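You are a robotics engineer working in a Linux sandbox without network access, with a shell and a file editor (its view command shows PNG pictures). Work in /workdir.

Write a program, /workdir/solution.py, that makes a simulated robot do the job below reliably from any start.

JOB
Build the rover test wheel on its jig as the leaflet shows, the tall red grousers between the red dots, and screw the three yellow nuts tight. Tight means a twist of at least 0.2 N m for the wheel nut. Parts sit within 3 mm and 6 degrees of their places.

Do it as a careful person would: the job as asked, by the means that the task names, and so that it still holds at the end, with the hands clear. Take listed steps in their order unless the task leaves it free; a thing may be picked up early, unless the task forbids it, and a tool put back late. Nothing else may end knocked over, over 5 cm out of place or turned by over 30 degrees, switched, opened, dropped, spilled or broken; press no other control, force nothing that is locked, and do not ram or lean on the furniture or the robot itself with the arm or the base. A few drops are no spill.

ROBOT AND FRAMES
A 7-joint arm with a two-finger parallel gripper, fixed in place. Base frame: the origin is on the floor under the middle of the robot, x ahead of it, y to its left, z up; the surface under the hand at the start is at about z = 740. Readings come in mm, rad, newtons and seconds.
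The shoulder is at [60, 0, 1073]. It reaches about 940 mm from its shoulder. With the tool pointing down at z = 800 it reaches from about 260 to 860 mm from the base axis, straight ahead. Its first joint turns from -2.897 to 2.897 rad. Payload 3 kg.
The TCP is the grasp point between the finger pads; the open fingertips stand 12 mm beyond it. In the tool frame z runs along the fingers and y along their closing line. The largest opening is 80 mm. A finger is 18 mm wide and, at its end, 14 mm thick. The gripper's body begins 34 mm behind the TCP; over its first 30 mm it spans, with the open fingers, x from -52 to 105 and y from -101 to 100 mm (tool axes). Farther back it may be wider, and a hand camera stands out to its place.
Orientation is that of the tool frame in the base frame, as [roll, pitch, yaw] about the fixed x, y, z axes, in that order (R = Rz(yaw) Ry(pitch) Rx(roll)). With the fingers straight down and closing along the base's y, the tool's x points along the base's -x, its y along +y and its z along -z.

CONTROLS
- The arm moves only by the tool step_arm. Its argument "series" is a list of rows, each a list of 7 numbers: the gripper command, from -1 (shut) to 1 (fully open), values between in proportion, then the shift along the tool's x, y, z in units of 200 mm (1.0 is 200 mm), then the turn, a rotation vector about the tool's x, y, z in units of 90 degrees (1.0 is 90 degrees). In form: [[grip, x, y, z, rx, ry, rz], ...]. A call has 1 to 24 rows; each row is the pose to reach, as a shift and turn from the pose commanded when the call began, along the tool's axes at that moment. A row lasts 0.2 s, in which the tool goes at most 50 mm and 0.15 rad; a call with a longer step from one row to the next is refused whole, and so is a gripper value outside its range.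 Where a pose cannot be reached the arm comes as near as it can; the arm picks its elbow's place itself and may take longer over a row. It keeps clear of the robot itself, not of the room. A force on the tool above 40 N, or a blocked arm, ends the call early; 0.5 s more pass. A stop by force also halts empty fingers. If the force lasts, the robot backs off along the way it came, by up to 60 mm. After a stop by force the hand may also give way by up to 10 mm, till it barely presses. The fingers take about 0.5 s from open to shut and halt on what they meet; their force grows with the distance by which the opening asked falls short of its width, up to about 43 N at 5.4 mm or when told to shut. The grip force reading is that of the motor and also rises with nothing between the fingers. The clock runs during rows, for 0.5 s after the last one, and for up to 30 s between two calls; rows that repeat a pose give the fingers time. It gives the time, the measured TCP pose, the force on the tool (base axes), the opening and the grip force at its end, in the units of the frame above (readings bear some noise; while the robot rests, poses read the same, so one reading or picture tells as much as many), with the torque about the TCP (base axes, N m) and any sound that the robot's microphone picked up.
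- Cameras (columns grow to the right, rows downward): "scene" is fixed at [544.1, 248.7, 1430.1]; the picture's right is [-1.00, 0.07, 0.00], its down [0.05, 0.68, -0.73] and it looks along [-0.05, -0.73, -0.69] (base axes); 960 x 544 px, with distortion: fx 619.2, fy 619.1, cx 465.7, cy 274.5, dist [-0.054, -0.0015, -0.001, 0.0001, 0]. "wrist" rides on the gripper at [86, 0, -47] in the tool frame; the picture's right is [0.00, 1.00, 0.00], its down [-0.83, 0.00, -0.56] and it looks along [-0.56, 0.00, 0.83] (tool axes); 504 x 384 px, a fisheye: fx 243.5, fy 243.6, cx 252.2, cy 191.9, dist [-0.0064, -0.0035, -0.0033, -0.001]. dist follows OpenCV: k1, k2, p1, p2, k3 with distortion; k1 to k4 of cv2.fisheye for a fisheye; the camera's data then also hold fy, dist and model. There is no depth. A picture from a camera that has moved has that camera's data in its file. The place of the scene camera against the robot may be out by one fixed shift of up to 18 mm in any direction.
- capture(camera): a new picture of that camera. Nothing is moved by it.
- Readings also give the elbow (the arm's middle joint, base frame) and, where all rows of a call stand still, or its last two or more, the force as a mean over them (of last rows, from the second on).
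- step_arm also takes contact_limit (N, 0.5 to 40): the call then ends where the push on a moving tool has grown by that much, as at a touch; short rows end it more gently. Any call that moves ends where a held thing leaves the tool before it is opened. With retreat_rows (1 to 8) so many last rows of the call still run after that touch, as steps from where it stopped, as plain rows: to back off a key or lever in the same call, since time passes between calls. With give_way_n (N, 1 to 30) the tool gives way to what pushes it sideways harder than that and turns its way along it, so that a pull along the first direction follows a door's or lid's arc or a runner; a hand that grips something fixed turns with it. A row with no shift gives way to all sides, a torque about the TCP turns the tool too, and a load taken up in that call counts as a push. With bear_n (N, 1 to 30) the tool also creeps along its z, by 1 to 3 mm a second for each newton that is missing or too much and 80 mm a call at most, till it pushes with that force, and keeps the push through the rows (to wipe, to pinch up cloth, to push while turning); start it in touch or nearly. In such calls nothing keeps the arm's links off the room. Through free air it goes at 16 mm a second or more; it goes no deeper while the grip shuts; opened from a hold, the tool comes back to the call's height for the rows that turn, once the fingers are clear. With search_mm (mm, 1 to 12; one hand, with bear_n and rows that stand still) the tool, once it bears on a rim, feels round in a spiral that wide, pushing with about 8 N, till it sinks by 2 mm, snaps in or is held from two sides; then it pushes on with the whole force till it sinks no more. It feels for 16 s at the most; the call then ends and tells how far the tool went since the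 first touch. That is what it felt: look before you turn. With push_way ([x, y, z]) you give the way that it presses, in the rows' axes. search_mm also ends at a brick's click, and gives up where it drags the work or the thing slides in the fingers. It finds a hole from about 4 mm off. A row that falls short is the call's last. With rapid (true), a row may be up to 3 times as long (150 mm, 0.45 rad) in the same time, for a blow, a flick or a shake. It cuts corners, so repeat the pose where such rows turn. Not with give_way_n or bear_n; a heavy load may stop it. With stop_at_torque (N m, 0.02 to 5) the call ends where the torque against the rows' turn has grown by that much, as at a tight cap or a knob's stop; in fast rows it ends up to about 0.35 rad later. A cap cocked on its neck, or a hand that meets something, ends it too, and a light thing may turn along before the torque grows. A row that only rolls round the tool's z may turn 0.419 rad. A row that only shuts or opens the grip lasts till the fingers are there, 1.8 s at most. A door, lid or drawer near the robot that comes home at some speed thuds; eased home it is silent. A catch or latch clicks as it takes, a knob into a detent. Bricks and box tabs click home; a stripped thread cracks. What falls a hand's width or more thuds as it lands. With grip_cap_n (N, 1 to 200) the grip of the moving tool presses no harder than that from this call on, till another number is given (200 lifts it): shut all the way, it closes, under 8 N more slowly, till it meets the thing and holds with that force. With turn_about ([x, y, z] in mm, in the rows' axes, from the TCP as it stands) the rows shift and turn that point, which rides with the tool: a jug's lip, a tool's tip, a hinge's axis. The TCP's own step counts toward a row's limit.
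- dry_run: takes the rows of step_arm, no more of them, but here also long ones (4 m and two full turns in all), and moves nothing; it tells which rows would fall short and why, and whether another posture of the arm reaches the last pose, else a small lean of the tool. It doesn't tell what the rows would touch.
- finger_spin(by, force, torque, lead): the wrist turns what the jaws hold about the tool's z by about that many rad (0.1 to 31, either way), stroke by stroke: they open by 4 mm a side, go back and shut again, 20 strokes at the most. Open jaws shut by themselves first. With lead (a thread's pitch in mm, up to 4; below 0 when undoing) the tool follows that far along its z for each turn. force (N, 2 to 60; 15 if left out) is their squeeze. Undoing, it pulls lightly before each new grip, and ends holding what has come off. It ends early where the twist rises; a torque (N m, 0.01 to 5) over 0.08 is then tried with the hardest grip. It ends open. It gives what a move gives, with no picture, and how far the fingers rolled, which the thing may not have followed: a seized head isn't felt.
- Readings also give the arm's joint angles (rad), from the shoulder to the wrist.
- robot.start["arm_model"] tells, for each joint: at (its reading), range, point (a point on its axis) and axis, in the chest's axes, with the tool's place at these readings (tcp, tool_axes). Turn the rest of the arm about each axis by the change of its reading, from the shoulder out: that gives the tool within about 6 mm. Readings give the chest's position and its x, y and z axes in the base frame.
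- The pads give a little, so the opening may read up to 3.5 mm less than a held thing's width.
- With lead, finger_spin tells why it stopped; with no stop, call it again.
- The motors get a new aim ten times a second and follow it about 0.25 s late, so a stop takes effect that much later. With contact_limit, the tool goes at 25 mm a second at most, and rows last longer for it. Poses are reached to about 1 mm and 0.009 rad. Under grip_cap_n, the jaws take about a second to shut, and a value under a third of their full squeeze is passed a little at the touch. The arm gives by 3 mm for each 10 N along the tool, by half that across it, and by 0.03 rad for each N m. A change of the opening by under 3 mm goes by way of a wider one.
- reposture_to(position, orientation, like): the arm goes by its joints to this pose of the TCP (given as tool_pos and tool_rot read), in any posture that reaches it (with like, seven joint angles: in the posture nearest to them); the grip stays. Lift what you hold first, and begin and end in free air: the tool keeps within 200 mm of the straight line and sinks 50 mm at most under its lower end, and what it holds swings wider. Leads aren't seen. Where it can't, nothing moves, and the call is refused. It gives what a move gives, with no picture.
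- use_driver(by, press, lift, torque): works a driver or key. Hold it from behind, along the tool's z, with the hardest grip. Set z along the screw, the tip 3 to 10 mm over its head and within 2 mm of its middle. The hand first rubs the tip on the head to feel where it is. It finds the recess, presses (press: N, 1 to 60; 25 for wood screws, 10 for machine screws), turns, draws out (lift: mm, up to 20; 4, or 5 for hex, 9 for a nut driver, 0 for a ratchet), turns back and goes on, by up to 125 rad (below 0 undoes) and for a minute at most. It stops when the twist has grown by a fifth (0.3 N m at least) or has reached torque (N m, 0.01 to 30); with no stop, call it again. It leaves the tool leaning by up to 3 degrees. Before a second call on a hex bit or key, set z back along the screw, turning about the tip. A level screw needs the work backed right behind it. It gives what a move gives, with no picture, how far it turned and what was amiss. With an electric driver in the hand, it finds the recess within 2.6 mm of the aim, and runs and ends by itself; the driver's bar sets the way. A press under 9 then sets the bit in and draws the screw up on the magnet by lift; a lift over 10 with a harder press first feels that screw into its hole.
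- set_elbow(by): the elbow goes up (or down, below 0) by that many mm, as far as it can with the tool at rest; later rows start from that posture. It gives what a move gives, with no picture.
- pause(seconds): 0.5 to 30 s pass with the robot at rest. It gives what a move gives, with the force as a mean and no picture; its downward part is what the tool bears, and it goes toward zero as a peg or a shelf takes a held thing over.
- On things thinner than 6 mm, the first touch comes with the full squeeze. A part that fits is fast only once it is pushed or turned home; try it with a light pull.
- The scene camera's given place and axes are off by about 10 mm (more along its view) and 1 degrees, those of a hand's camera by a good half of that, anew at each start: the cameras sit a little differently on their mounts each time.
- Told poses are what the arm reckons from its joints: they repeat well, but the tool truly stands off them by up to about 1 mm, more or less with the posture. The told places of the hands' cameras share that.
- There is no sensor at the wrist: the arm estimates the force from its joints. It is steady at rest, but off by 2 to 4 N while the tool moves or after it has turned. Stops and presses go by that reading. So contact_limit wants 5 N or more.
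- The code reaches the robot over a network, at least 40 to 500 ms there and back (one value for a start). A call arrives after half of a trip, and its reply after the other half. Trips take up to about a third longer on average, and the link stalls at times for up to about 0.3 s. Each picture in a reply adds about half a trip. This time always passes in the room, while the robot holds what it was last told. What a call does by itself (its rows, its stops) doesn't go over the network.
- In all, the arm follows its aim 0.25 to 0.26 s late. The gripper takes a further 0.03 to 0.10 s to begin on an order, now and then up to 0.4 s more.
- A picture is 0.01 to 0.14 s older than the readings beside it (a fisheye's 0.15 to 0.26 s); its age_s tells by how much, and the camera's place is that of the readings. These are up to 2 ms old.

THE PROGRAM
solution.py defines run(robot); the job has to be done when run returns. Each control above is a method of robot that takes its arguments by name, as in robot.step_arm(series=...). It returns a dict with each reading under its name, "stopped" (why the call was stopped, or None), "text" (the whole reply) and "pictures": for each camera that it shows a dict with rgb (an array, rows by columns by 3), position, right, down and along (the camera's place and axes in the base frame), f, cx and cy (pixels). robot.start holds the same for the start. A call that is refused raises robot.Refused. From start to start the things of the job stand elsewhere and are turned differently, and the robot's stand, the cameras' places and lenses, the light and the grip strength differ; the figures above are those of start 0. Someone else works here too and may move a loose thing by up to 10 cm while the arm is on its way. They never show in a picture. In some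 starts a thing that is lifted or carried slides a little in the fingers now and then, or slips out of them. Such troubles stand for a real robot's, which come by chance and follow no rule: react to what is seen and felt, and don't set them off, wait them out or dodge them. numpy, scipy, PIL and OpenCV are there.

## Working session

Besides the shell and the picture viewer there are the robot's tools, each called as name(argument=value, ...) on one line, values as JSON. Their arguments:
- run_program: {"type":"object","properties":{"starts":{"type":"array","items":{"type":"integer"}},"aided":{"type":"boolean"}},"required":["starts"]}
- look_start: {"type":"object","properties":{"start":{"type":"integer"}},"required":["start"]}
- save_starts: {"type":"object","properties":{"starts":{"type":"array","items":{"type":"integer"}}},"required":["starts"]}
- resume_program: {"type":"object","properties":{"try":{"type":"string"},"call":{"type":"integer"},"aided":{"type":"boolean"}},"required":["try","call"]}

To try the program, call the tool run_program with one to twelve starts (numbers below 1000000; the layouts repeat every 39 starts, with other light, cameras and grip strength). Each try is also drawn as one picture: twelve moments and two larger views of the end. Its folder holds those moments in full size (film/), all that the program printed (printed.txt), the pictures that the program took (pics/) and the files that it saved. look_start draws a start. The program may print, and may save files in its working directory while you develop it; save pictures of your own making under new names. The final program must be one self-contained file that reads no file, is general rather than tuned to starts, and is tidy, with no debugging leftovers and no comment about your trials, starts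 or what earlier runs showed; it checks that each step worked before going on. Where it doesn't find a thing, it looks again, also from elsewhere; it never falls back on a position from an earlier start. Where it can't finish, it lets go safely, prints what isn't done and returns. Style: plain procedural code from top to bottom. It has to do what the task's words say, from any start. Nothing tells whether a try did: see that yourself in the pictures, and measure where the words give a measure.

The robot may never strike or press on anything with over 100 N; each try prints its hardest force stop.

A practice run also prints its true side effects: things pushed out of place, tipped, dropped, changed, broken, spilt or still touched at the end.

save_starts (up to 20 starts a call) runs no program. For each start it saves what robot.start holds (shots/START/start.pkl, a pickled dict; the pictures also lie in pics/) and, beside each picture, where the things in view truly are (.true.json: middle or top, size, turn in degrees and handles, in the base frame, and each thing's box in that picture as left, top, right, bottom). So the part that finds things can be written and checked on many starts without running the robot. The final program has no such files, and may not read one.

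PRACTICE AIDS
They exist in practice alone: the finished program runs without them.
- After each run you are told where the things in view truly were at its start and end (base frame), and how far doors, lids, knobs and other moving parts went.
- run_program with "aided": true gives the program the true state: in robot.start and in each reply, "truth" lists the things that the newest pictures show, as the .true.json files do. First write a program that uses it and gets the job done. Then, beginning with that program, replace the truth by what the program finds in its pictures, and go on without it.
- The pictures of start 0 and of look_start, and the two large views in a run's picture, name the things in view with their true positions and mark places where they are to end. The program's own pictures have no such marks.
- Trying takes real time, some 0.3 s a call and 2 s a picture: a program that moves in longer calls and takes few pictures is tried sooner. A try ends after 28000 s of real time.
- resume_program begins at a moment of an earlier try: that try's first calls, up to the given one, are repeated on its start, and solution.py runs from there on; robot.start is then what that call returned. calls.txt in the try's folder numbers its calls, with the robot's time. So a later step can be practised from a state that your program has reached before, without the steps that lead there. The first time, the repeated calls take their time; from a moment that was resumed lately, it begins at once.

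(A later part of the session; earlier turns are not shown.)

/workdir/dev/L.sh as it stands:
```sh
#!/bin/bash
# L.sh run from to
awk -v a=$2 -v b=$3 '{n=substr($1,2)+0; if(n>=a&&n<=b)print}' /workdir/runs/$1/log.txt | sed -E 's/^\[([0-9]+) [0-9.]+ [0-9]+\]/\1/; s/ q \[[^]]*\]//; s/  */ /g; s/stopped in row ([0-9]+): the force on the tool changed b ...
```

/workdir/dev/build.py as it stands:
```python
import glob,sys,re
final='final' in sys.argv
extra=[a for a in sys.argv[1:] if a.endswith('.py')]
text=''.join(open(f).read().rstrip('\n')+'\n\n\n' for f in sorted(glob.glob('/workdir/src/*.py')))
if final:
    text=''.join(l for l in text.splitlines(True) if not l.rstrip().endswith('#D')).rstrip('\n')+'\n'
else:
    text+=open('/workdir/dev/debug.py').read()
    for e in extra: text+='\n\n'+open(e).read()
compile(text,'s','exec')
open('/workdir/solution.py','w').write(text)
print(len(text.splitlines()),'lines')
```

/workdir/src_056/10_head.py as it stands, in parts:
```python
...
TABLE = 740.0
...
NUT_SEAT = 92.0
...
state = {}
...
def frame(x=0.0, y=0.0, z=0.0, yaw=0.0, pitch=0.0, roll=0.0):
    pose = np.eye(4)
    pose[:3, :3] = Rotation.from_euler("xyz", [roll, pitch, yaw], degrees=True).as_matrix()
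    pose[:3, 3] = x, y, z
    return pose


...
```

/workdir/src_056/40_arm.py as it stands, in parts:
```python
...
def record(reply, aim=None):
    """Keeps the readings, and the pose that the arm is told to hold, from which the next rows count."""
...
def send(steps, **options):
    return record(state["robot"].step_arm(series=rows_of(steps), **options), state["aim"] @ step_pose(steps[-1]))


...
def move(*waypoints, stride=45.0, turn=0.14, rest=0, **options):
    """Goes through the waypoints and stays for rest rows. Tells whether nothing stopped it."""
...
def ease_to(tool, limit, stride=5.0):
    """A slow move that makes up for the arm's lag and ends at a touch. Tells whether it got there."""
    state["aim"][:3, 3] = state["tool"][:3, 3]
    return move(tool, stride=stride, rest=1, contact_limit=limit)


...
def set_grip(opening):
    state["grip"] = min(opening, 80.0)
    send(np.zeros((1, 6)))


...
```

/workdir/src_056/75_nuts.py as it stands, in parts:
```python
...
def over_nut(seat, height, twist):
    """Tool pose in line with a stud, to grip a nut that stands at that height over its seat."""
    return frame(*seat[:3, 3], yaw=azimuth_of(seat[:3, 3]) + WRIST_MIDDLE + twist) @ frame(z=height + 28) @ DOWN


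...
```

run_program(starts=[52013,52018])

```text
start 52013: the program ran to its end; ended at 1467 s after 732 calls; force stops 0; side effects: none; picture: runs/057_start52013/film.png
truly, at the start (base frame, mm): hub flange middle [7.0, 761.0, 752.0], turned 67.0 degrees; slotted rim middle [-63.0, 433.0, 765.0], turned -116.0 degrees; tall grouser middle [248.0, 604.0, 768.0], turned 104.0 degrees; low grouser middle [199.0, 586.0, 768.0], turned 104.0 degrees; low grouser middle [300.0, 611.0, 768.0], turned 104.0 degrees; tall grouser middle [282.0, 681.0, 768.0], turned 104.0 degrees; low grouser middle [183.0, 651.0, 768.0], turned 104.0 degrees; low grouser middle [233.0, 663.0, 768.0], turned 104.0 degrees; tall grouser middle [165.0, 721.0, 768.0], turned 104.0 degrees; low grouser middle [217.0, 728.0, 768.0], turned 104.0 degrees; low grouser middle [267.0, 741.0, 768.0], turned 104.0 degrees; keeper disc middle [-195.0, 677.0, 748.0], turned -120.0 degrees; wheel nut middle [228.0, 518.0, 759.0], turned -170.0 degrees; wheel nut middle [267.0, 530.0, 759.0], turned -166.0 degrees; wheel nut middle [320.0, 543.0, 759.0], turned -166.0 degrees; sample tin middle [405.0, 552.0, 757.0], turned 7.0 degrees
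truly, at the end (base frame, mm): slotted rim middle [35.0, 637.0, 803.0], turned -120.0 degrees; tall grouser middle [-23.0, 603.0, 805.0], turned -150.0 degrees; low grouser middle [96.0, 647.0, 805.0], turned 10.0 degrees; low grouser middle [56.0, 579.0, 805.0], turned -70.0 degrees; tall grouser middle [93.0, 604.0, 805.0], turned -30.0 degrees; low grouser middle [-25.0, 648.0, 805.0], turned 170.0 degrees; tall grouser middle [35.0, 704.0, 805.0], turned 90.0 degrees; low grouser middle [14.0, 579.0, 805.0], turned -110.0 degrees; low grouser middle [75.0, 684.0, 805.0], turned 51.0 degrees; keeper disc middle [35.0, 636.0, 836.0], turned -120.0 degrees; wheel nut middle [35.0, 669.0, 845.0], turned 166.0 degrees; wheel nut middle [8.0, 621.0, 845.0], turned 77.0 degrees; wheel nut middle [63.0, 621.0, 845.0], turned -37.0 degrees; wheel leaflet middle [23.0, 933.0, 873.0], turned -1.0 degrees; parts board middle [241.0, 632.0, 748.0], turned 14.0 degrees
A hub flange has slipped out of the fingers.
A slotted rim has slipped out of the fingers.
A low grouser has slipped out of the fingers.
A low grouser has slipped out of the fingers.
A wheel nut has slipped out of the fingers.
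The wheel is built and its three nuts are tight.

start 52018: the program ran to its end; ended at 845 s after 475 calls; force stops 0; side effects: none; picture: runs/057_start52018/film.png
truly, at the start (base frame, mm): hub flange middle [568.0, 607.0, 752.0], turned -56.0 degrees; slotted rim middle [229.0, 357.0, 765.0], turned -36.0 degrees; tall grouser middle [589.0, 248.0, 768.0], turned 49.0 degrees; low grouser middle [546.0, 278.0, 768.0], turned 49.0 degrees; low grouser middle [625.0, 210.0, 768.0], turned 49.0 degrees; tall grouser middle [672.0, 265.0, 768.0], turned 49.0 degrees; low grouser middle [590.0, 329.0, 768.0], turned 49.0 degrees; low grouser middle [629.0, 295.0, 768.0], turned 49.0 degrees; tall grouser middle [637.0, 384.0, 768.0], turned 49.0 degrees; low grouser middle [673.0, 345.0, 768.0], turned 49.0 degrees; low grouser middle [712.0, 311.0, 768.0], turned 49.0 degrees; keeper disc middle [397.0, 638.0, 748.0], turned -29.0 degrees; wheel nut middle [498.0, 227.0, 759.0], turned 139.0 degrees; wheel nut middle [539.0, 191.0, 759.0], turned 139.0 degrees; wheel nut middle [583.0, 130.0, 759.0], turned 94.0 degrees; sample tin middle [712.0, 139.0, 757.0], turned -38.0 degrees
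truly, at the end (base frame, mm): slotted rim middle [511.0, 461.0, 803.0], turned -44.0 degrees; tall grouser middle [558.0, 510.0, 805.0], turned 46.0 degrees; low grouser middle [515.0, 523.0, 805.0], turned 86.0 degrees; low grouser middle [562.0, 427.0, 805.0], turned -34.0 degrees; tall grouser middle [529.0, 397.0, 805.0], turned -74.0 degrees; low grouser middle [485.0, 406.0, 805.0], turned -115.0 degrees; low grouser middle [572.0, 468.0, 805.0], turned 6.0 degrees; tall grouser middle [446.0, 478.0, 805.0], turned 165.0 degrees; low grouser middle [475.0, 512.0, 805.0], turned 126.0 degrees; low grouser middle [455.0, 435.0, 805.0], turned -154.0 degrees; keeper disc middle [510.0, 461.0, 836.0], turned -45.0 degrees; wheel nut middle [480.0, 469.0, 845.0], turned 117.0 degrees; wheel nut middle [533.0, 484.0, 845.0], turned 81.0 degrees; wheel nut middle [519.0, 430.0, 845.0], turned -112.0 degrees; wheel leaflet middle [724.0, 674.0, 873.0], turned -45.0 degrees; parts board middle [608.0, 270.0, 748.0], turned -41.0 degrees
The wheel is built and its three nuts are tight.
```

```bash
cd /workdir && cp dev/solution_056.py solution.py && python3 - <<'E'
for r in ('056_start52018','057_start52018','056_start52013'):
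    print('==',r); t0=0; line=''
    for l in open(f'runs/{r}/calls.txt'):
        n,t,_,name=l.split()[:4]; t=float(t)
        if name=='dry_run':
            if line: print(line); line=''
        else:
            if not line: line=n+': '
            line+={'step_arm':'%.1f '%(t-t0),'capture':'C%s '%n,'finger_spin':'SPIN%s(%.0f) '%(n,t-t0),'reposture_to':'R '}[name]
        t0=t
    print(line)
E
grep -E "torque|rose|slip" runs/057_start52013/log.txt | cut -c1-300 | tail -14
```

```text
== 056_start52018
1: R 1.8 0.8 C4 4.1 0.8 C7 3.6 0.8 C10 3.7 0.8 C13 3.1 0.7 C16 13.6 0.8 C19 4.8 0.8 C22 
25: 5.5 0.8 C27 3.0 0.8 C30 2.5 1.0 
34: 3.7 0.8 C36 2.3 1.4 1.6 20.8 1.8 1.4 0.8 C44 
46: 3.0 0.9 C48 1.6 
51: 3.2 0.8 C53 3.0 0.8 C56 2.5 1.0 
60: 5.1 0.8 0.7 C63 2.1 1.4 3.0 0.9 1.4 0.8 C70 
72: 3.4 0.8 C74 3.0 0.8 C77 2.6 1.5 
81: 5.1 3.8 0.8 C84 2.2 1.4 1.0 0.9 1.4 0.8 C91 3.4 R 
95: 5.4 0.8 0.8 C98 3.0 0.8 C101 2.7 1.0 
105: 5.1 0.8 C107 2.3 1.4 2.2 1.0 1.4 0.8 C114 
116: 4.6 0.8 C118 3.0 0.8 C121 2.4 1.0 
125: 3.9 0.8 C127 2.2 1.4 2.2 1.3 1.4 0.8 C134 
136: 4.9 0.8 C138 3.0 0.8 C141 2.6 1.0 
145: 5.1 2.1 0.8 C148 2.2 1.4 1.6 1.3 1.4 0.8 C155 
157: 4.9 0.8 C159 3.0 0.8 C162 2.7 0.8 
166: 5.1 0.8 0.8 C169 2.2 1.4 2.2 1.0 1.3 1.0 C176 
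178: 4.6 0.8 C180 3.0 0.8 C183 2.6 0.9 
187: 3.8 0.8 C189 2.3 1.4 2.2 1.0 1.3 0.8 C196 
198: 3.1 0.8 C200 3.0 0.8 C203 2.7 0.8 
207: 5.1 2.1 0.8 C210 2.3 1.4 2.2 1.0 1.4 0.8 C217 
219: 5.1 1.8 0.8 C222 3.1 0.7 C225 2.8 1.0 
229: 5.1 0.8 C231 2.3 1.3 2.2 0.8 1.4 0.8 C238 
240: 4.7 0.8 C242 3.0 0.8 C245 2.7 0.9 
249: 3.6 0.8 C251 2.3 1.4 2.2 1.0 1.3 0.8 C258 
260: 3.5 0.8 C262 3.0 0.8 C265 2.5 1.0 
269: 3.7 0.7 C271 2.1 1.4 1.0 1.3 1.4 0.8 C278 
280: 3.3 0.8 C282 3.0 0.8 C285 2.6 1.0 
289: 3.7 0.8 C291 2.2 1.5 2.4 1.0 1.4 0.8 C298 5.3 3.4 1.8 1.0 3.0 1.0 3.0 1.1 3.0 1.3 3.0 1.2 3.0 0.9 3.0 1.2 3.0 1.0 3.0 1.2 2.9 1.0 3.0 0.8 3.0 1.0 3.0 1.2 2.9 1.0 3.0 1.2 3.0 1.0 3.0 SPIN334(15) 0.8 1.4 0.8 C338 
340: 4.8 0.8 C342 3.0 0.8 C345 2.7 1.0 
349: 5.2 0.8 0.8 C352 2.3 1.4 1.0 1.4 0.8 C358 4.8 1.6 0.9 3.0 1.0 3.0 1.2 3.0 1.0 3.0 1.2 2.9 1.4 3.0 1.2 3.0 1.0 2.9 1.2 3.0 1.0 3.0 1.2 2.9 1.0 3.0 1.2 3.1 1.0 3.1 SPIN389(18) 0.8 2.2 1.4 0.7 C394 
396: 4.8 0.9 C398 3.1 0.7 C401 2.5 1.0 
405: 5.1 2.3 0.8 C408 2.2 1.4 1.0 1.4 0.8 C414 5.3 3.4 1.8 1.4 2.9 1.4 3.1 0.9 3.0 1.0 3.0 1.0 3.0 1.0 3.0 1.0 3.0 1.3 3.0 1.0 3.1 0.9 3.0 1.0 3.0 1.0 3.0 1.0 3.0 1.0 3.0 1.0 2.9 1.0 3.0 SPIN450(16) 1.3 1.4 0.8 C454 3.2 1.6 SPIN457(12) 0.8 1.3 1.0 C461 3.2 1.8 SPIN464(12) 0.8 1.4 0.8 C468 3.3 1.8 SPIN471(23) 0.8 1.4 0.8 C475 5.1 
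== 057_start52018
1: R 1.0 0.8 C4 3.9 0.8 C7 3.6 0.8 C10 3.7 0.8 C13 3.1 0.7 C16 12.4 0.8 C19 4.8 0.8 C22 
25: 5.5 0.8 C27 3.1 0.8 C30 2.6 1.0 
34: 3.7 0.8 C36 2.3 1.4 1.4 20.8 1.4 1.4 0.8 C44 
46: 3.1 0.8 C48 1.7 
51: 3.2 0.8 C53 3.0 0.8 C56 2.8 1.0 
60: 5.1 0.8 0.8 C63 2.4 1.4 3.0 1.0 1.4 0.8 C70 
72: 3.5 0.8 C74 3.1 0.8 C77 2.7 1.0 
81: 5.2 1.0 0.7 C84 2.4 1.4 0.8 1.1 1.3 0.8 C91 
93: 3.4 0.8 C95 3.0 0.8 C98 2.7 1.0 
102: 3.9 0.7 C104 2.3 1.4 2.2 1.2 1.4 0.8 C111 
113: 3.0 0.8 C115 3.0 0.8 C118 2.5 1.0 
122: 5.0 0.9 C124 2.3 1.4 2.2 1.4 1.4 0.8 C131 
133: 3.4 0.7 C135 3.1 0.8 C138 2.6 1.0 
142: 5.2 2.2 0.8 C145 2.4 1.4 1.6 1.0 1.4 0.8 C152 
154: 4.9 0.7 C156 3.1 0.8 C159 2.8 0.8 
163: 4.4 0.8 C165 2.3 1.4 2.2 1.0 1.3 0.8 C172 
174: 3.1 0.7 C176 3.1 0.8 C179 2.7 0.8 
183: 5.0 0.8 0.8 C186 2.4 1.4 2.2 0.8 1.4 0.8 C193 
195: 4.7 0.8 C197 3.1 0.7 C200 2.8 1.1 
204: 3.7 0.8 C206 2.5 1.4 2.2 1.0 1.4 0.8 C213 
215: 3.1 0.8 C217 3.0 0.8 C220 2.6 0.9 
224: 5.1 2.2 0.8 C227 2.4 1.3 2.2 1.0 1.4 0.8 C234 3.7 R 
238: 5.1 0.8 0.7 C241 3.0 0.8 C244 2.7 0.8 
248: 5.0 0.8 C250 2.3 1.4 2.2 0.8 1.4 0.8 C257 
259: 3.5 0.8 C261 3.0 0.8 C264 2.7 1.0 
268: 3.7 0.8 C270 2.3 1.3 1.0 1.3 1.4 0.8 C277 
279: 3.3 0.7 C281 3.0 0.8 C284 2.4 1.0 
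288: 3.6 0.8 C290 2.2 1.4 1.0 1.4 0.7 C296 5.3 3.3 1.6 1.0 3.0 1.0 3.0 1.2 3.0 1.0 3.0 1.1 3.1 1.0 3.1 1.3 3.7 2.0 3.1 1.1 3.2 1.4 3.0 1.2 3.0 1.3 3.0 0.8 3.0 1.0 3.0 1.2 3.2 1.0 3.0 SPIN332(16) 0.8 1.3 0.8 C336 
338: 4.9 0.8 C340 3.0 0.8 C343 2.7 1.0 
347: 5.0 0.8 0.8 C350 2.2 1.5 1.0 1.4 0.8 C356 3.2 1.8 1.0 3.0 1.3 3.1 1.2 3.1 1.0 3.0 1.2 3.0 1.0 3.0 1.1 3.0 1.4 3.0 0.8 3.1 1.2 2.9 1.0 3.0 1.0 3.0 0.8 3.0 0.9 3.0 SPIN387(18) 0.8 2.3 1.4 0.7 C392 
394: 4.8 0.8 C396 3.0 0.7 C399 2.5 1.0 
403: 5.1 2.5 0.8 C406 2.1 1.5 1.0 1.5 0.7 C412 5.3 3.4 1.6 1.1 3.8 1.7 3.0 0.8 3.0 1.0 3.0 1.0 2.9 1.0 3.0 1.0 3.7 1.8 3.1 1.0 2.9 1.0 3.0 1.0 3.0 1.0 2.9 1.0 3.0 1.0 3.1 0.8 3.0 1.3 3.0 SPIN448(16) 1.3 1.4 0.8 C452 3.2 1.6 SPIN455(12) 0.7 1.4 0.8 C459 3.3 1.6 SPIN462(12) 0.7 1.4 0.8 C466 3.3 1.8 SPIN469(12) 0.8 1.4 0.8 C473 5.3 1.9 
== 056_start52013
1: R 1.0 0.7 C4 3.9 0.7 C7 3.7 0.7 C10 3.6 0.8 C13 3.1 0.8 C16 13.4 0.7 C19 4.8 0.8 C22 
24: 4.1 0.8 C26 1.7 3.0 1.0 C30 5.4 1.8 0.7 C34 4.8 0.8 C37 14.7 0.8 C40 4.7 0.8 C43 5.1 1.8 0.8 C47 
49: 3.7 0.8 C51 3.0 0.8 C54 2.7 1.0 
58: 5.0 0.8 0.7 C61 2.1 1.4 2.5 1.0 1.4 0.8 C68 
70: 3.0 0.8 C72 3.0 0.8 C75 2.7 1.2 
79: 3.6 0.8 C81 2.2 1.3 3.0 1.0 1.4 0.7 C88 
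90: 3.4 0.7 C92 3.0 0.7 C95 2.7 1.0 
99: 5.0 3.8 0.8 C102 2.3 1.4 0.9 1.0 1.4 0.7 C109 
111: 5.2 2.0 0.7 C114 3.0 0.8 C117 2.5 1.0 
121: 3.6 0.8 C123 2.2 1.4 2.1 0.8 1.4 0.8 C130 
132: 3.0 0.8 C134 3.0 0.8 C137 2.7 1.0 
141: 5.1 1.1 0.8 C144 2.1 1.4 2.1 1.0 1.4 0.7 C151 
153: 3.2 0.8 C155 3.0 0.8 C158 2.5 1.0 
162: 5.0 2.3 0.8 C165 2.4 1.4 1.6 0.8 1.3 0.8 C172 
174: 4.8 0.9 C176 3.0 0.8 C179 2.7 1.0 
183: 5.1 1.3 0.8 C186 2.2 1.4 2.2 1.0 1.4 0.7 C193 
195: 4.7 0.7 C197 3.0 0.8 C200 2.5 1.0 
204: 3.7 0.7 C206 2.3 1.4 2.2 0.9 1.4 0.8 C213 
215: 3.1 0.7 C217 3.0 0.8 C220 2.7 0.9 
224: 5.0 0.8 C226 2.3 1.4 2.2 0.9 1.4 0.8 C233 
235: 4.8 0.7 C237 3.0 0.7 C240 2.5 1.0 
244: 5.0 2.2 0.8 C247 2.3 1.3 2.2 1.0 1.4 0.7 C254 
256: 5.0 1.8 0.8 C259 3.0 0.8 C262 2.5 1.0 
266: 3.6 0.8 C268 2.2 1.3 2.2 1.0 1.3 0.8 C275 
277: 3.5 0.8 C279 3.0 0.8 C282 2.8 1.0 
286: 5.0 4.0 0.8 C289 2.2 1.4 1.0 0.9 1.5 0.7 C296 
298: 3.2 0.8 C300 3.0 0.8 C303 2.7 1.0 
307: 5.0 2.4 0.8 C310 2.2 1.4 0.9 1.4 0.8 C316 5.3 1.7 1.8 1.0 2.9 1.0 3.0 1.7 3.5 0.9 3.0 1.0 3.0 1.3 3.0 1.0 2.9 1.3 3.0 1.0 2.9 1.0 3.0 1.0 3.0 1.0 3.0 1.0 2.9 1.0 3.0 0.9 3.0 1.3 3.0 SPIN352(36) 0.7 SPIN354(8) 0.8 2.2 1.3 0.8 C359 4.8 1.6 SPIN362(36) 1.3 2.3 SPIN365(10) 0.8 2.2 1.3 0.8 C370 3.2 1.8 SPIN373(33) 1.3 2.3 1.4 0.7 C378 3.4 R 
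382: 3.7 0.7 C384 3.0 0.7 C387 2.7 1.0 
391: 5.1 0.8 0.8 C394 2.2 1.4 5.0 1.0 1.4 0.7 C401 5.2 1.8 1.6 1.0 2.9 1.3 3.1 1.0 3.0 0.9 3.1 0.8 3.0 0.9 3.0 1.0 3.0 0.9 3.0 1.0 3.1 0.9 3.0 1.5 3.0 0.9 3.0 1.2 3.0 1.0 3.0 SPIN433(29) 0.8 1.3 0.8 C437 3.4 R 
441: 5.0 0.8 0.8 C444 3.0 0.8 C447 2.7 1.0 
451: 5.1 0.7 0.8 C454 2.3 1.3 5.8 1.0 1.4 0.8 C461 5.3 1.7 1.8 1.0 3.0 0.9 3.0 1.0 2.9 1.0 3.1 0.9 3.0 1.0 2.9 0.8 3.0 1.0 2.9 1.0 3.0 1.0 3.1 1.0 2.9 1.0 3.0 0.9 3.0 1.0 2.9 SPIN493(25) 0.7 2.2 SPIN496(12) 1.0 1.4 0.7 C500 4.8 1.8 SPIN503(23) 0.8 2.3 SPIN506(13) 1.3 1.3 0.8 C510 4.8 1.9 SPIN513(33) 1.3 2.2 SPIN516(12) 0.8 1.4 0.7 C520 4.8 1.6 SPIN523(34) 1.0 2.1 SPIN526(12) 1.3 1.4 0.7 C530 5.0 
[494 976.1 1109]     . [34.3, 669.1, 860.0] F [-0.5, 0.4, -1.4] op 39.3 0.1 q [ 1.1  0.7  0.6  1.7 -0.5  0.9 -0.8] the twist at the wrist rose to the torque asked for {'fingers rolled': 0.017, 'strokes': 2}
[555 1118.9 1317]     . [8.3, 620.3, 860.6] F [-1.5, 2.5, 2.3] op 39.3 0.1 q [ 1.1  0.6  0.6  1.9 -0.5  0.8 -0.8] the twist at the wrist rose to the torque asked for {'fingers rolled': 0.035, 'strokes': 2}
[640 1306.7 1587]     . [63.2, 620.9, 858.3] F [-1.7, 1.2, -0.1] op 38.4 0.1 q [ 1.   0.6  0.6  1.9 -0.5  0.8 -0.9] the twist at the wrist rose to the torque asked for {'fingers rolled': 0.017, 'strokes': 2}
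[650 1360.3 1695]     . [8.8, 619.8, 860.2] F [-2.0, 2.2, 0.1] op 39.3 0.0 q [ 1.1  0.6  0.6  1.9 -0.4  0.7 -0.7] the twist at the wrist rose to the torque asked for {'fingers rolled': 0.314, 'strokes': 2}
[660 1411.6 1777]     . [36.6, 667.9, 859.3] F [-1.0, 3.4, -1.2] op 39.3 0.0 q [ 1.1  0.7  0.6  1.7 -0.5  0.8 -0.7] the twist at the wrist rose to the torque asked for {'fingers rolled': 0.297, 'strokes': 2}
[670 1460.3 1855]     . [62.5, 620.9, 859.4] F [-2.9, 1.9, 1.9] op 39.3 0.0 q [ 1.   0.6  0.6  1.9 -0.5  0.8 -0.9] the twist at the wrist rose to the torque asked for {'fingers rolled': 0.035, 'strokes': 2}
```

```bash
cd /workdir && cat > solution.py <<'E'
def run(robot):
    r = robot.start
    print({k: r[k] for k in r if k not in ("pictures", "text", "arm_model", "truth", "chest axes", "chest position")})
E
```

```text
(no output)
```

resume_program(try="056_start52018", call=40)

```text
start 52018: the program ran to its end; ended at 101 s after 0 calls; force stops 0; side effects: wheel hub is still touched; picture: runs/058_start52018/film.png
truly, at the start (base frame, mm): hub flange middle [568.0, 607.0, 752.0], turned -56.0 degrees; slotted rim middle [229.0, 357.0, 765.0], turned -36.0 degrees; tall grouser middle [589.0, 248.0, 768.0], turned 49.0 degrees; low grouser middle [546.0, 278.0, 768.0], turned 49.0 degrees; low grouser middle [625.0, 210.0, 768.0], turned 49.0 degrees; tall grouser middle [672.0, 265.0, 768.0], turned 49.0 degrees; low grouser middle [590.0, 329.0, 768.0], turned 49.0 degrees; low grouser middle [629.0, 295.0, 768.0], turned 49.0 degrees; tall grouser middle [637.0, 384.0, 768.0], turned 49.0 degrees; low grouser middle [673.0, 345.0, 768.0], turned 49.0 degrees; low grouser middle [712.0, 311.0, 768.0], turned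 49.0 degrees; keeper disc middle [397.0, 638.0, 748.0], turned -29.0 degrees; wheel nut middle [498.0, 227.0, 759.0], turned 139.0 degrees; wheel nut middle [539.0, 191.0, 759.0], turned 139.0 degrees; wheel nut middle [583.0, 130.0, 759.0], turned 94.0 degrees; sample tin middle [712.0, 139.0, 757.0], turned -38.0 degrees
truly, at the end (base frame, mm): hub flange middle [510.0, 460.0, 800.0], turned -45.0 degrees; slotted rim middle [229.0, 357.0, 765.0], turned -36.0 degrees; tall grouser middle [589.0, 248.0, 768.0], turned 49.0 degrees; low grouser middle [546.0, 278.0, 768.0], turned 49.0 degrees; low grouser middle [625.0, 210.0, 768.0], turned 49.0 degrees; low grouser middle [590.0, 329.0, 768.0], turned 49.0 degrees; low grouser middle [629.0, 295.0, 768.0], turned 49.0 degrees; tall grouser middle [637.0, 384.0, 768.0], turned 49.0 degrees; low grouser middle [673.0, 345.0, 768.0], turned 49.0 degrees; low grouser middle [712.0, 311.0, 768.0], turned 49.0 degrees; keeper disc middle [397.0, 638.0, 748.0], turned -29.0 degrees; wheel nut middle [498.0, 227.0, 759.0], turned 139.0 degrees; wheel nut middle [539.0, 191.0, 759.0], turned 139.0 degrees; wheel nut middle [583.0, 130.0, 759.0], turned 94.0 degrees; parts board middle [608.0, 270.0, 748.0], turned -41.0 degrees; wheel leaflet middle [724.0, 674.0, 873.0], turned -45.0 degrees
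{'stopped': None, 't': 100.9, 'tool_pos': [509.5, 459.6, 809.6], 'tool_rot': [3.14, -0.007, -2.351], 'contact_force': [5.3, 7.4, -1.1], 'mean force': [-0.59, -0.12, 0.35], 'torque': [0.25, -0.16, -0.16], 'opening': 27.4, 'grasp_force': 38.3, 'joint angles': [0.545, 0.679, 0.265, 1.829, -0.265, 0.675, 0.173], 'elbow': [271.1, 152.9, 1269.0], "joints allow a turn about the tool's z of": [2.618, -4.189], 'the tool went since the first touch': [-0.5, -1.5, 0.0]}
```

resume_program(try="056_start52018", call=471)

```text
start 52018: the program ran to its end; ended at 857 s after 0 calls; force stops 1, the hardest at 40 N; side effects: none; picture: runs/059_start52018/film.png
truly, at the start (base frame, mm): hub flange middle [568.0, 607.0, 752.0], turned -56.0 degrees; slotted rim middle [229.0, 357.0, 765.0], turned -36.0 degrees; tall grouser middle [589.0, 248.0, 768.0], turned 49.0 degrees; low grouser middle [546.0, 278.0, 768.0], turned 49.0 degrees; low grouser middle [625.0, 210.0, 768.0], turned 49.0 degrees; tall grouser middle [672.0, 265.0, 768.0], turned 49.0 degrees; low grouser middle [590.0, 329.0, 768.0], turned 49.0 degrees; low grouser middle [629.0, 295.0, 768.0], turned 49.0 degrees; tall grouser middle [637.0, 384.0, 768.0], turned 49.0 degrees; low grouser middle [673.0, 345.0, 768.0], turned 49.0 degrees; low grouser middle [712.0, 311.0, 768.0], turned 49.0 degrees; keeper disc middle [397.0, 638.0, 748.0], turned -29.0 degrees; wheel nut middle [498.0, 227.0, 759.0], turned 139.0 degrees; wheel nut middle [539.0, 191.0, 759.0], turned 139.0 degrees; wheel nut middle [583.0, 130.0, 759.0], turned 94.0 degrees; sample tin middle [712.0, 139.0, 757.0], turned -38.0 degrees
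truly, at the end (base frame, mm): slotted rim middle [510.0, 462.0, 803.0], turned -45.0 degrees; tall grouser middle [445.0, 479.0, 805.0], turned 165.0 degrees; low grouser middle [475.0, 512.0, 805.0], turned 126.0 degrees; low grouser middle [572.0, 468.0, 805.0], turned 6.0 degrees; tall grouser middle [557.0, 510.0, 805.0], turned 45.0 degrees; low grouser middle [485.0, 406.0, 805.0], turned -116.0 degrees; low grouser middle [455.0, 436.0, 805.0], turned -154.0 degrees; tall grouser middle [529.0, 397.0, 805.0], turned -75.0 degrees; low grouser middle [515.0, 523.0, 805.0], turned 86.0 degrees; low grouser middle [561.0, 427.0, 805.0], turned -34.0 degrees; keeper disc middle [511.0, 461.0, 836.0], turned -45.0 degrees; wheel nut middle [533.0, 484.0, 845.0], turned 87.0 degrees; wheel nut middle [480.0, 469.0, 845.0], turned 55.0 degrees; wheel nut middle [519.0, 430.0, 845.0], turned -149.0 degrees; parts board middle [608.0, 270.0, 748.0], turned -41.0 degrees; wheel leaflet middle [724.0, 674.0, 873.0], turned -45.0 degrees
{'stopped': 'the twist at the wrist rose to the torque asked for', 't': 857.4, 'tool_pos': [519.8, 429.9, 859.6], 'tool_rot': [3.142, -0.002, -0.312], 'contact_force': [-1.1, 0.0, 1.5], 'mean force': [-0.83, 0.21, 1.32], 'torque': [0.01, 0.12, 0.14], 'opening': 38.2, 'grasp_force': 0.1, 'joint angles': [0.443, 0.552, 0.326, 1.906, -0.258, 0.724, -1.909], 'elbow': [258.1, 122.9, 1301.0], 'stops so far': '1, the hardest at 40 N', 'fingers rolled': 1.065, 'strokes': 4}
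```

resume_program(try="056_start52013", call=354)

```text
start 52013: the program ran to its end; ended at 604 s after 0 calls; force stops 1, the hardest at 40 N; side effects: none; picture: runs/060_start52013/film.png
truly, at the start (base frame, mm): hub flange middle [7.0, 761.0, 752.0], turned 67.0 degrees; slotted rim middle [-63.0, 433.0, 765.0], turned -116.0 degrees; tall grouser middle [248.0, 604.0, 768.0], turned 104.0 degrees; low grouser middle [199.0, 586.0, 768.0], turned 104.0 degrees; low grouser middle [300.0, 611.0, 768.0], turned 104.0 degrees; tall grouser middle [282.0, 681.0, 768.0], turned 104.0 degrees; low grouser middle [183.0, 651.0, 768.0], turned 104.0 degrees; low grouser middle [233.0, 663.0, 768.0], turned 104.0 degrees; tall grouser middle [165.0, 721.0, 768.0], turned 104.0 degrees; low grouser middle [217.0, 728.0, 768.0], turned 104.0 degrees; low grouser middle [267.0, 741.0, 768.0], turned 104.0 degrees; keeper disc middle [-195.0, 677.0, 748.0], turned -120.0 degrees; wheel nut middle [228.0, 518.0, 759.0], turned -170.0 degrees; wheel nut middle [267.0, 530.0, 759.0], turned -166.0 degrees; wheel nut middle [320.0, 543.0, 759.0], turned -166.0 degrees; sample tin middle [405.0, 552.0, 757.0], turned 7.0 degrees
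truly, at the end (base frame, mm): slotted rim middle [35.0, 637.0, 803.0], turned -119.0 degrees; tall grouser middle [34.0, 704.0, 805.0], turned 91.0 degrees; low grouser middle [-26.0, 647.0, 805.0], turned 171.0 degrees; low grouser middle [74.0, 685.0, 805.0], turned 51.0 degrees; tall grouser middle [-23.0, 603.0, 805.0], turned -149.0 degrees; low grouser middle [57.0, 579.0, 805.0], turned -69.0 degrees; low grouser middle [96.0, 649.0, 805.0], turned 11.0 degrees; tall grouser middle [94.0, 605.0, 805.0], turned -28.0 degrees; low grouser middle [-5.0, 684.0, 805.0], turned 131.0 degrees; low grouser middle [15.0, 579.0, 805.0], turned -109.0 degrees; keeper disc middle [35.0, 637.0, 836.0], turned 120.0 degrees; wheel nut middle [35.0, 669.0, 845.0], turned 7.0 degrees; wheel nut middle [266.0, 530.0, 759.0], turned -166.0 degrees; wheel nut middle [320.0, 543.0, 759.0], turned -166.0 degrees; parts board middle [241.0, 632.0, 748.0], turned 14.0 degrees; wheel leaflet middle [23.0, 933.0, 873.0], turned -1.0 degrees
{'stopped': None, 't': 604.4, 'tool_pos': [34.0, 669.2, 858.3], 'tool_rot': [-3.138, -0.002, 2.875], 'contact_force': [4.4, -2.6, -2.0], 'mean force': [4.2, -3.04, -1.53], 'torque': [0.17, 0.37, -0.17], 'opening': 38.7, 'grasp_force': 0.1, 'joint angles': [1.588, 0.63, 0.024, 1.728, -0.017, 0.785, 1.887], 'elbow': [53.9, 253.1, 1280.1], 'stops so far': '1, the hardest at 40 N', 'fingers rolled': 3.142, 'strokes': 2}
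```

```bash
cd /workdir && cat dev/x_torque.py | head -40; cat > dev/x_meas.py <<'E'
def run(robot):
    state.update(robot=robot, grip=38.0, held=None)
    record(robot.start)
    def nuts():
        return [(t['centre'][:2], t['yaw']) for t in robot.capture(camera='scene')['truth'] + robot.capture(camera='wrist')['truth'] if t['name'] == 'wheel nut' and norm(np.subtract(t['centre'][:2], xy)) < 5][:1]
    for xy in ((35, 669), (8, 621), (63, 621)):
        seat = frame(*xy, TABLE + NUT_SEAT)
        state['grip'] = 38.0
        move(over_nut(seat, 50, 0), rest=1)
        ease_to(over_nut(seat, 0, 0), 12)
        z0 = send(np.zeros((3, 6)))['torque'][2]
        print('nut', xy, 'zero', z0, nuts())
        set_grip(0)
        r = send(np.zeros((3, 6)))
        print('  grip', r['opening'], r['grasp_force'], r['contact_force'], r['torque'])
        for sign in (1, -1):
            out = []
            for k in range(12 if sign > 0 else 20):
                r = send([np.r_[0, 0, 0, 0, 0, sign * 0.012]] * 2)
                out.append(round(r['torque'][2] - z0, 2))
            print('  ', sign, out, nuts())
        set_grip(38)
        move(over_nut(seat, 50, 0), rest=1)
E
python3 dev/build.py dev/x_meas.py
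```

```text
def run(robot):
    state.update(robot=robot, grip=38.0, mount=np.zeros(6), things=[], held=None, lost=None)
    record(robot.start)
    def yaw():
        r = robot.capture(camera='wrist')
        t = [t for t in r['truth'] if 'nut' in t['name'] and norm(np.subtract(t['centre'], state['tool'][:3, 3])) < 30]
        return [(x['yaw'], x['centre'][2]) for x in t], t
    print(yaw())
    roll(tool_numbers(state['aim'])[7] - 60)
    def stroke(cap, angle, per):
        state['grip'] = 0
        send(np.zeros((1, 6)), grip_cap_n=cap)
        turns = np.radians(np.arange(per, angle + 0.1, per))
        a = send([np.r_[0, 0, 0, 0, 0, t] for t in turns])
        state['grip'] = 34
        b = send(np.zeros((1, 6)))
        roll(-angle)
        print('cap', cap, 'angle', angle, 'per', per, 'grasp', a['grasp_force'], 'op', a['opening'], 'Tz', a['torque'][2], b['torque'][2], 'd %.2f' % (a['torque'][2] - b['torque'][2]),
              'dyaw %.3f' % (a['tool_rot'][2] - b['tool_rot'][2]), a.get('heard'), yaw()[0])
    for k in range(6):
        stroke(6, 100, 10)
    for cap in (9, 12, 15, 18, 21, 200):
        for k in range(3):
            stroke(cap, 45, 3)
    for per in (1.875, 9, 22.5):
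        for k in range(3):
            stroke(200, 45, per)
    for k in range(3):
        stroke(200, 115, 23)
1783 lines
```

resume_program(try="056_start52013", call=531, aided=true)

```text
start 52013: the program ran to its end; ended at 1192 s after 135 calls; force stops 0; side effects: none; picture: runs/061_start52013/film.png
truly, at the start (base frame, mm): hub flange middle [7.0, 761.0, 752.0], turned 67.0 degrees; slotted rim middle [-63.0, 433.0, 765.0], turned -116.0 degrees; tall grouser middle [248.0, 604.0, 768.0], turned 104.0 degrees; low grouser middle [199.0, 586.0, 768.0], turned 104.0 degrees; low grouser middle [300.0, 611.0, 768.0], turned 104.0 degrees; tall grouser middle [282.0, 681.0, 768.0], turned 104.0 degrees; low grouser middle [183.0, 651.0, 768.0], turned 104.0 degrees; low grouser middle [233.0, 663.0, 768.0], turned 104.0 degrees; tall grouser middle [165.0, 721.0, 768.0], turned 104.0 degrees; low grouser middle [217.0, 728.0, 768.0], turned 104.0 degrees; low grouser middle [267.0, 741.0, 768.0], turned 104.0 degrees; keeper disc middle [-195.0, 677.0, 748.0], turned -120.0 degrees; wheel nut middle [228.0, 518.0, 759.0], turned -170.0 degrees; wheel nut middle [267.0, 530.0, 759.0], turned -166.0 degrees; wheel nut middle [320.0, 543.0, 759.0], turned -166.0 degrees; sample tin middle [405.0, 552.0, 757.0], turned 7.0 degrees
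truly, at the end (base frame, mm): slotted rim middle [35.0, 637.0, 803.0], turned -119.0 degrees; tall grouser middle [34.0, 704.0, 805.0], turned 91.0 degrees; low grouser middle [74.0, 685.0, 805.0], turned 51.0 degrees; tall grouser middle [-23.0, 603.0, 805.0], turned -149.0 degrees; low grouser middle [57.0, 579.0, 805.0], turned -69.0 degrees; low grouser middle [96.0, 649.0, 805.0], turned 11.0 degrees; tall grouser middle [94.0, 605.0, 805.0], turned -29.0 degrees; low grouser middle [15.0, 579.0, 805.0], turned -109.0 degrees; keeper disc middle [35.0, 637.0, 836.0], turned 120.0 degrees; wheel nut middle [35.0, 669.0, 845.0], turned 5.0 degrees; wheel nut middle [8.0, 621.0, 845.0], turned 13.0 degrees; wheel nut middle [63.0, 621.0, 845.0], turned 38.0 degrees; parts board middle [241.0, 632.0, 748.0], turned 14.0 degrees; wheel leaflet middle [23.0, 933.0, 873.0], turned -1.0 degrees; sample tin middle [405.0, 640.0, 757.0], turned -4.0 degrees; sample tin middle [405.0, 552.0, 757.0], turned 7.0 degrees
nut (35, 669) zero 0.14 [([35.0, 669.0], 1.0)]
  grip 24.4 24.3 [0.0, -2.0, 0.3] [0.44, 0.1, 0.05]
   1 [-0.11, -0.02, -0.04, -0.06, -0.03, -0.08, -0.05, 0.0, -0.04, -0.16, -0.01, 0.08] [([35.0, 669.0], 0.0)]
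   -1 [-0.11, -0.25, -0.3, -0.45, -0.27, -0.46, -0.37, -0.3, -0.39, -0.59, -0.39, -0.45, -0.36, -0.51, -0.36, -0.55, -0.53, -0.37, -0.49, -0.39] [([35.0, 669.0], 5.0)]
nut (8, 621) zero 0.05 [([8.0, 621.0], 13.0)]
  grip 24.4 24.1 [-3.3, -1.4, 0.1] [0.24, -0.36, 0.08]
   1 [0.15, 0.23, 0.16, 0.06, 0.02, -0.05, -0.03, -0.1, -0.05, 0.02, -0.11, 0.01] [([8.0, 621.0], 11.0)]
   -1 [-0.18, -0.23, -0.28, -0.24, -0.3, -0.26, -0.2, -0.13, -0.28, -0.19, -0.18, -0.21, -0.31, -0.35, -0.36, -0.26, -0.42, -0.31, -0.31, -0.35] [([8.0, 621.0], 13.0)]
nut (63, 621) zero 0.02 [([63.0, 621.0], 39.0)]
  grip 24.4 24.9 [-1.3, -1.9, 1.6] [0.0, 0.08, 0.16]
   1 [0.26, 0.11, 0.13, 0.06, 0.11, 0.07, 0.07, 0.1, 0.05, 0.13, 0.06, 0.02] [([63.0, 621.0], 37.0)]
   -1 [-0.13, -0.1, -0.06, -0.15, -0.1, -0.15, 0.01, -0.11, -0.01, 0.01, 0.1, -0.03, 0.06, 0.05, 0.02, -0.03, -0.1, -0.09, 0.0, 0.06] [([63.0, 621.0], 38.0)]
```

```bash
cd /workdir && cp dev/solution_056.py solution.py; dev/L.sh 057_start52013 455 500 220; dev/L.sh 057_start52013 636 675 220; echo; for d in runs/04[89]_* runs/05[47]_*; do [ -f $d/log.txt ] && echo $d $(grep -oE "op 2[47]\.[0-9] [0-9.]+" $d/log.txt | awk '{if($3>m)m=$3}END{print m}'); done
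```

```text
455 . [35.5 669.3 912.2] F [-0.4 -1.1 -1.8] op 38.5 0.1 
456 seated? nut home 0.11 [-0.06 0.5 -0.27] high 0.58 [ 0.47 0.42 6.19 0.05 -1.04 -0.09] -> 6.2 mm
456 strict 0.58
457 . [34.8 668.9 884.8] F [0.2 -0.1 -0.4] op 38.5 0.1 
458 . [34.8 668.9 865.8] F [1.6 -1.0 -1.4] op 38.5 0.1 
459 . [34.8 668.9 865.8] F [0.7 -3.6 -1.0] op 25.0 9.6 
460 . [34.8 669.0 865.3] F [2.8 -2.9 -1.1] op 25.0 9.5 
461 . [35.7 668.9 864.5] F [3.5 -3.5 -1.4] op 34.1 0.1 
462 . [35.9 668.9 864.9] F [0.2 -0.1 -1.6] op 34.1 0.0 
463 . [35.0 668.8 864.6] F [-1.8 2.0 -1.5] op 25.0 9.2 
464 . [35.0 668.8 864.1] F [2.4 -2.0 -0.6] op 25.0 9.9 
465 . [35.9 669.1 864.2] F [3.9 -4.5 -0.3] op 33.9 0.0 
466 . [35.4 669.1 863.8] F [1.4 -0.3 -2.0] op 33.9 0.1 
467 . [35.1 668.9 863.9] F [-0.8 1.2 -2.5] op 24.8 9.1 
468 . [35.2 668.8 863.2] F [3.2 -3.0 -3.4] op 24.7 9.4 
469 . [35.6 669.0 863.2] F [4.4 -2.6 -3.2] op 33.7 0.1 
470 . [35.9 669.0 862.9] F [-1.0 -0.5 -1.1] op 33.7 0.0 
471 . [35.0 668.8 863.0] F [-2.8 1.4 -2.0] op 24.6 9.7 
472 . [35.0 668.7 862.5] F [2.6 0.4 -1.7] op 24.4 8.9 
473 . [35.5 668.8 862.6] F [3.2 -2.4 -1.0] op 33.5 0.0 
474 . [36.0 668.9 862.6] F [0.6 1.5 -0.3] op 33.5 0.0 
475 . [35.0 668.7 862.5] F [0.2 0.9 -0.5] op 24.6 7.7 
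476 . [35.0 668.8 862.0] F [2.6 -4.0 -3.0] op 24.6 7.1 
477 . [35.6 668.8 862.1] F [3.3 -2.9 -2.9] op 33.5 0.1 
478 . [36.1 668.9 861.6] F [0.0 -0.4 0.1] op 33.5 0.1 
479 . [34.9 668.7 861.3] F [-1.6 1.7 0.2] op 24.6 7.7 
480 . [34.9 668.8 860.8] F [0.3 -4.1 0.3] op 24.6 6.7 
481 . [35.9 668.8 861.1] F [3.5 -3.6 -0.3] op 33.5 0.1 
482 . [35.0 668.3 861.0] F [1.0 0.4 -1.1] op 33.5 0.1 
483 . [35.0 668.2 860.9] F [-0.4 -2.2 -0.5] op 24.6 6.8 
484 . [35.4 668.8 860.5] F [2.3 -2.8 -0.9] op 24.6 7.1 
485 . [35.5 668.8 860.5] F [3.2 -2.6 -0.6] op 33.5 0.0 
486 . [35.1 668.5 860.4] F [0.5 0.7 -1.0] op 33.5 0.0 
487 . [34.8 668.9 860.2] F [-0.5 2.1 -2.1] op 24.6 7.5 
488 . [35.1 668.9 859.9] F [0.6 -1.3 -1.6] op 24.7 9.2 
489 . [35.1 668.9 859.9] F [2.7 -3.5 -1.6] op 33.7 0.0 
490 . [35.9 668.7 859.4] F [0.0 0.0 -1.4] op 33.7 0.1 
491 . [35.7 668.7 859.6] F [4.9 -4.7 -3.5] op 38.9 0.0 {'fingers rolled': 8.168 'strokes': 3}
492 . [35.7 668.6 859.5] F [4.7 -4.7 -3.4] op 38.9 0.1 
493 . [35.6 668.1 859.8] F [-1.0 -0.4 -1.4] op 38.9 0.1 
494 . [34.3 669.1 860.0] F [-0.5 0.4 -1.4] op 39.3 0.1 the twist at the wrist rose to the torque asked for {'fingers rolled': 0.017 'strokes': 2}
495 . [34.3 669.1 860.0] F [-0.4 0.3 -1.4] op 38.4 0.0 
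496 . [34.3 669.0 910.3] F [-0.7 1.5 -1.3] op 38.4 0.1 
497 . [34.0 669.0 910.1] F [-0.6 1.4 -0.9] op 38.4 0.0 
498 seated? nut home 0.60 [-0.05 -0.42 -0.09] high 0.62 [-0.07 -0.51 -0.27 -0.74 -0.59 -0.08] -> -0.1 mm
498 strict 0.60
498 ===== ['nut [266.52 530.04 758.49] yaw 0.0 tilt 0.0 q 0.00']
498 plan nut [266.52 530.04 758.49] yaw 0.0 tilt 0.0 q 0.00 cost -0.2 [ 25. 38. -0. 33. 490.]
499 . [265.9 529.4 846.6] F [0.0 0.5 -1.2] op 38.4 0.2 
500 . [265.8 529.4 846.7] F [-0.2 0.4 -1.1] op 38.4 0.1 
636 . [63.4 620.6 859.7] F [-1.1 0.9 -2.1] op 33.5 0.2 
637 . [62.7 620.2 857.7] F [2.8 -4.6 -3.0] op 38.4 0.0 {'fingers rolled': 8.168 'strokes': 3}
638 . [62.7 620.2 857.7] F [2.8 -4.6 -2.9] op 38.4 0.0 
639 . [63.2 621.0 857.5] F [-2.8 1.1 -0.9] op 38.4 0.1 
640 . [63.2 620.9 858.3] F [-1.7 1.2 -0.1] op 38.4 0.1 the twist at the wrist rose to the torque asked for {'fingers rolled': 0.017 'strokes': 2}
641 . [63.2 620.9 858.3] F [-1.6 1.2 -0.2] op 38.4 0.0 
642 . [63.1 620.3 908.4] F [-2.0 1.6 -2.5] op 38.4 0.1 
643 . [63.0 620.3 908.1] F [-2.1 1.6 -2.3] op 38.4 0.1 
644 seated? nut home 0.60 [ 0.13 -0.2 -0. ] high 0.63 [-0.32 0.33 0. 0.35 0.63 -0.09] -> -0.0 mm
644 strict 0.60
644 ===== []
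645 . [7.6 620.4 879.0] F [-0.5 1.0 0.3] op 38.4 0.1 
646 . [7.9 620.4 859.5] F [-0.4 -0.8 0.3] op 38.4 0.0 
647 . [9.1 620.5 860.0] F [3.2 -3.8 -1.1] op 38.0 0.2 {'fingers rolled': 8.168 'strokes': 3}
648 . [9.1 620.5 859.9] F [3.4 -3.6 -1.1] op 38.0 0.1 
649 . [9.2 620.5 860.5] F [-1.9 1.1 -0.2] op 38.0 0.0 
650 . [8.8 619.8 860.2] F [-2.0 2.2 0.1] op 39.3 0.0 the twist at the wrist rose to the torque asked for {'fingers rolled': 0.314 'strokes': 2}
651 . [8.8 619.9 860.2] F [-1.9 2.1 0.2] op 38.1 0.1 
652 . [9.2 619.5 910.3] F [-0.7 0.0 -1.2] op 38.1 0.0 
653 . [9.0 619.5 910.1] F [-0.6 -0.2 -0.9] op 38.1 0.2 
654 seated? nut home 0.60 [-0.12 -0.33 -0.32] high 0.62 [ 0.1 -0.08 -0.71 0.89 -0.19 0.11] -> -0.3 mm
654 strict 0.60
655 . [35.3 668.6 879.2] F [-0.2 -1.5 0.9] op 38.1 0.0 
656 . [34.4 668.8 859.1] F [0.4 0.0 0.4] op 38.1 0.0 
657 . [36.8 668.3 859.6] F [2.9 -3.3 -2.0] op 38.0 0.1 {'fingers rolled': 8.168 'strokes': 3}
658 . [36.8 668.3 859.6] F [3.0 -3.3 -2.1] op 38.0 0.1 
659 . [36.9 668.0 859.3] F [-1.5 1.9 -1.5] op 38.0 0.0 
660 . [36.6 667.9 859.3] F [-1.0 3.4 -1.2] op 39.3 0.0 the twist at the wrist rose to the torque asked for {'fingers rolled': 0.297 'strokes': 2}
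661 . [36.6 667.9 859.3] F [-1.0 3.5 -1.2] op 38.4 0.0 
662 . [37.1 667.3 909.2] F [-2.2 1.2 -1.1] op 38.4 0.1 
663 . [37.1 667.5 909.1] F [-2.6 1.4 -1.0] op 38.4 0.0 
664 seated? nut home 0.57 [-0.03 -0.49 -0.21] high 0.58 [-0.01 -0.31 -0.41 0.35 -0.78 0.01] -> -0.2 mm
664 strict 0.57
665 . [62.3 620.6 879.3] F [-0.3 0.2 -1.4] op 38.4 0.2 
666 . [63.7 620.4 859.2] F [0.5 0.3 0.6] op 38.4 0.0 
667 . [62.8 621.3 859.5] F [3.1 -2.6 -1.8] op 38.6 0.0 {'fingers rolled': 8.168 'strokes': 3}
668 . [62.8 621.3 859.5] F [3.1 -2.5 -1.8] op 38.6 0.1 
669 . [62.8 621.2 859.6] F [-2.8 1.3 -0.9] op 38.6 0.1 
670 . [62.5 620.9 859.4] F [-2.9 1.9 1.9] op 39.3 0.0 the twist at the wrist rose to the torque asked for {'fingers rolled': 0.035 'strokes': 2}
671 . [62.5 620.9 859.4] F [-3.0 2.0 1.9] op 38.4 0.1 
672 . [62.6 621.0 909.7] F [-1.9 2.0 0.1] op 38.4 0.1 
673 . [62.5 621.0 909.5] F [-1.9 2.2 0.3] op 38.4 0.1 
674 seated? nut home 0.66 [ 0.12 -0.55 -0.01] high 0.65 [-0.25 0.65 -0.01 0.37 0.43 -0.23] -> -0.0 mm
674 strict 0.66
675 . [-8.1 672.4 975.9] F [0.9 3.3 -0.3] op 80.0 0.0 

runs/054_start52001 23.7
runs/054_start52003 30.2
runs/054_start52008 32.7
runs/054_start52011 29.3
runs/057_start52013 24.8
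runs/057_start52018 38.7
```

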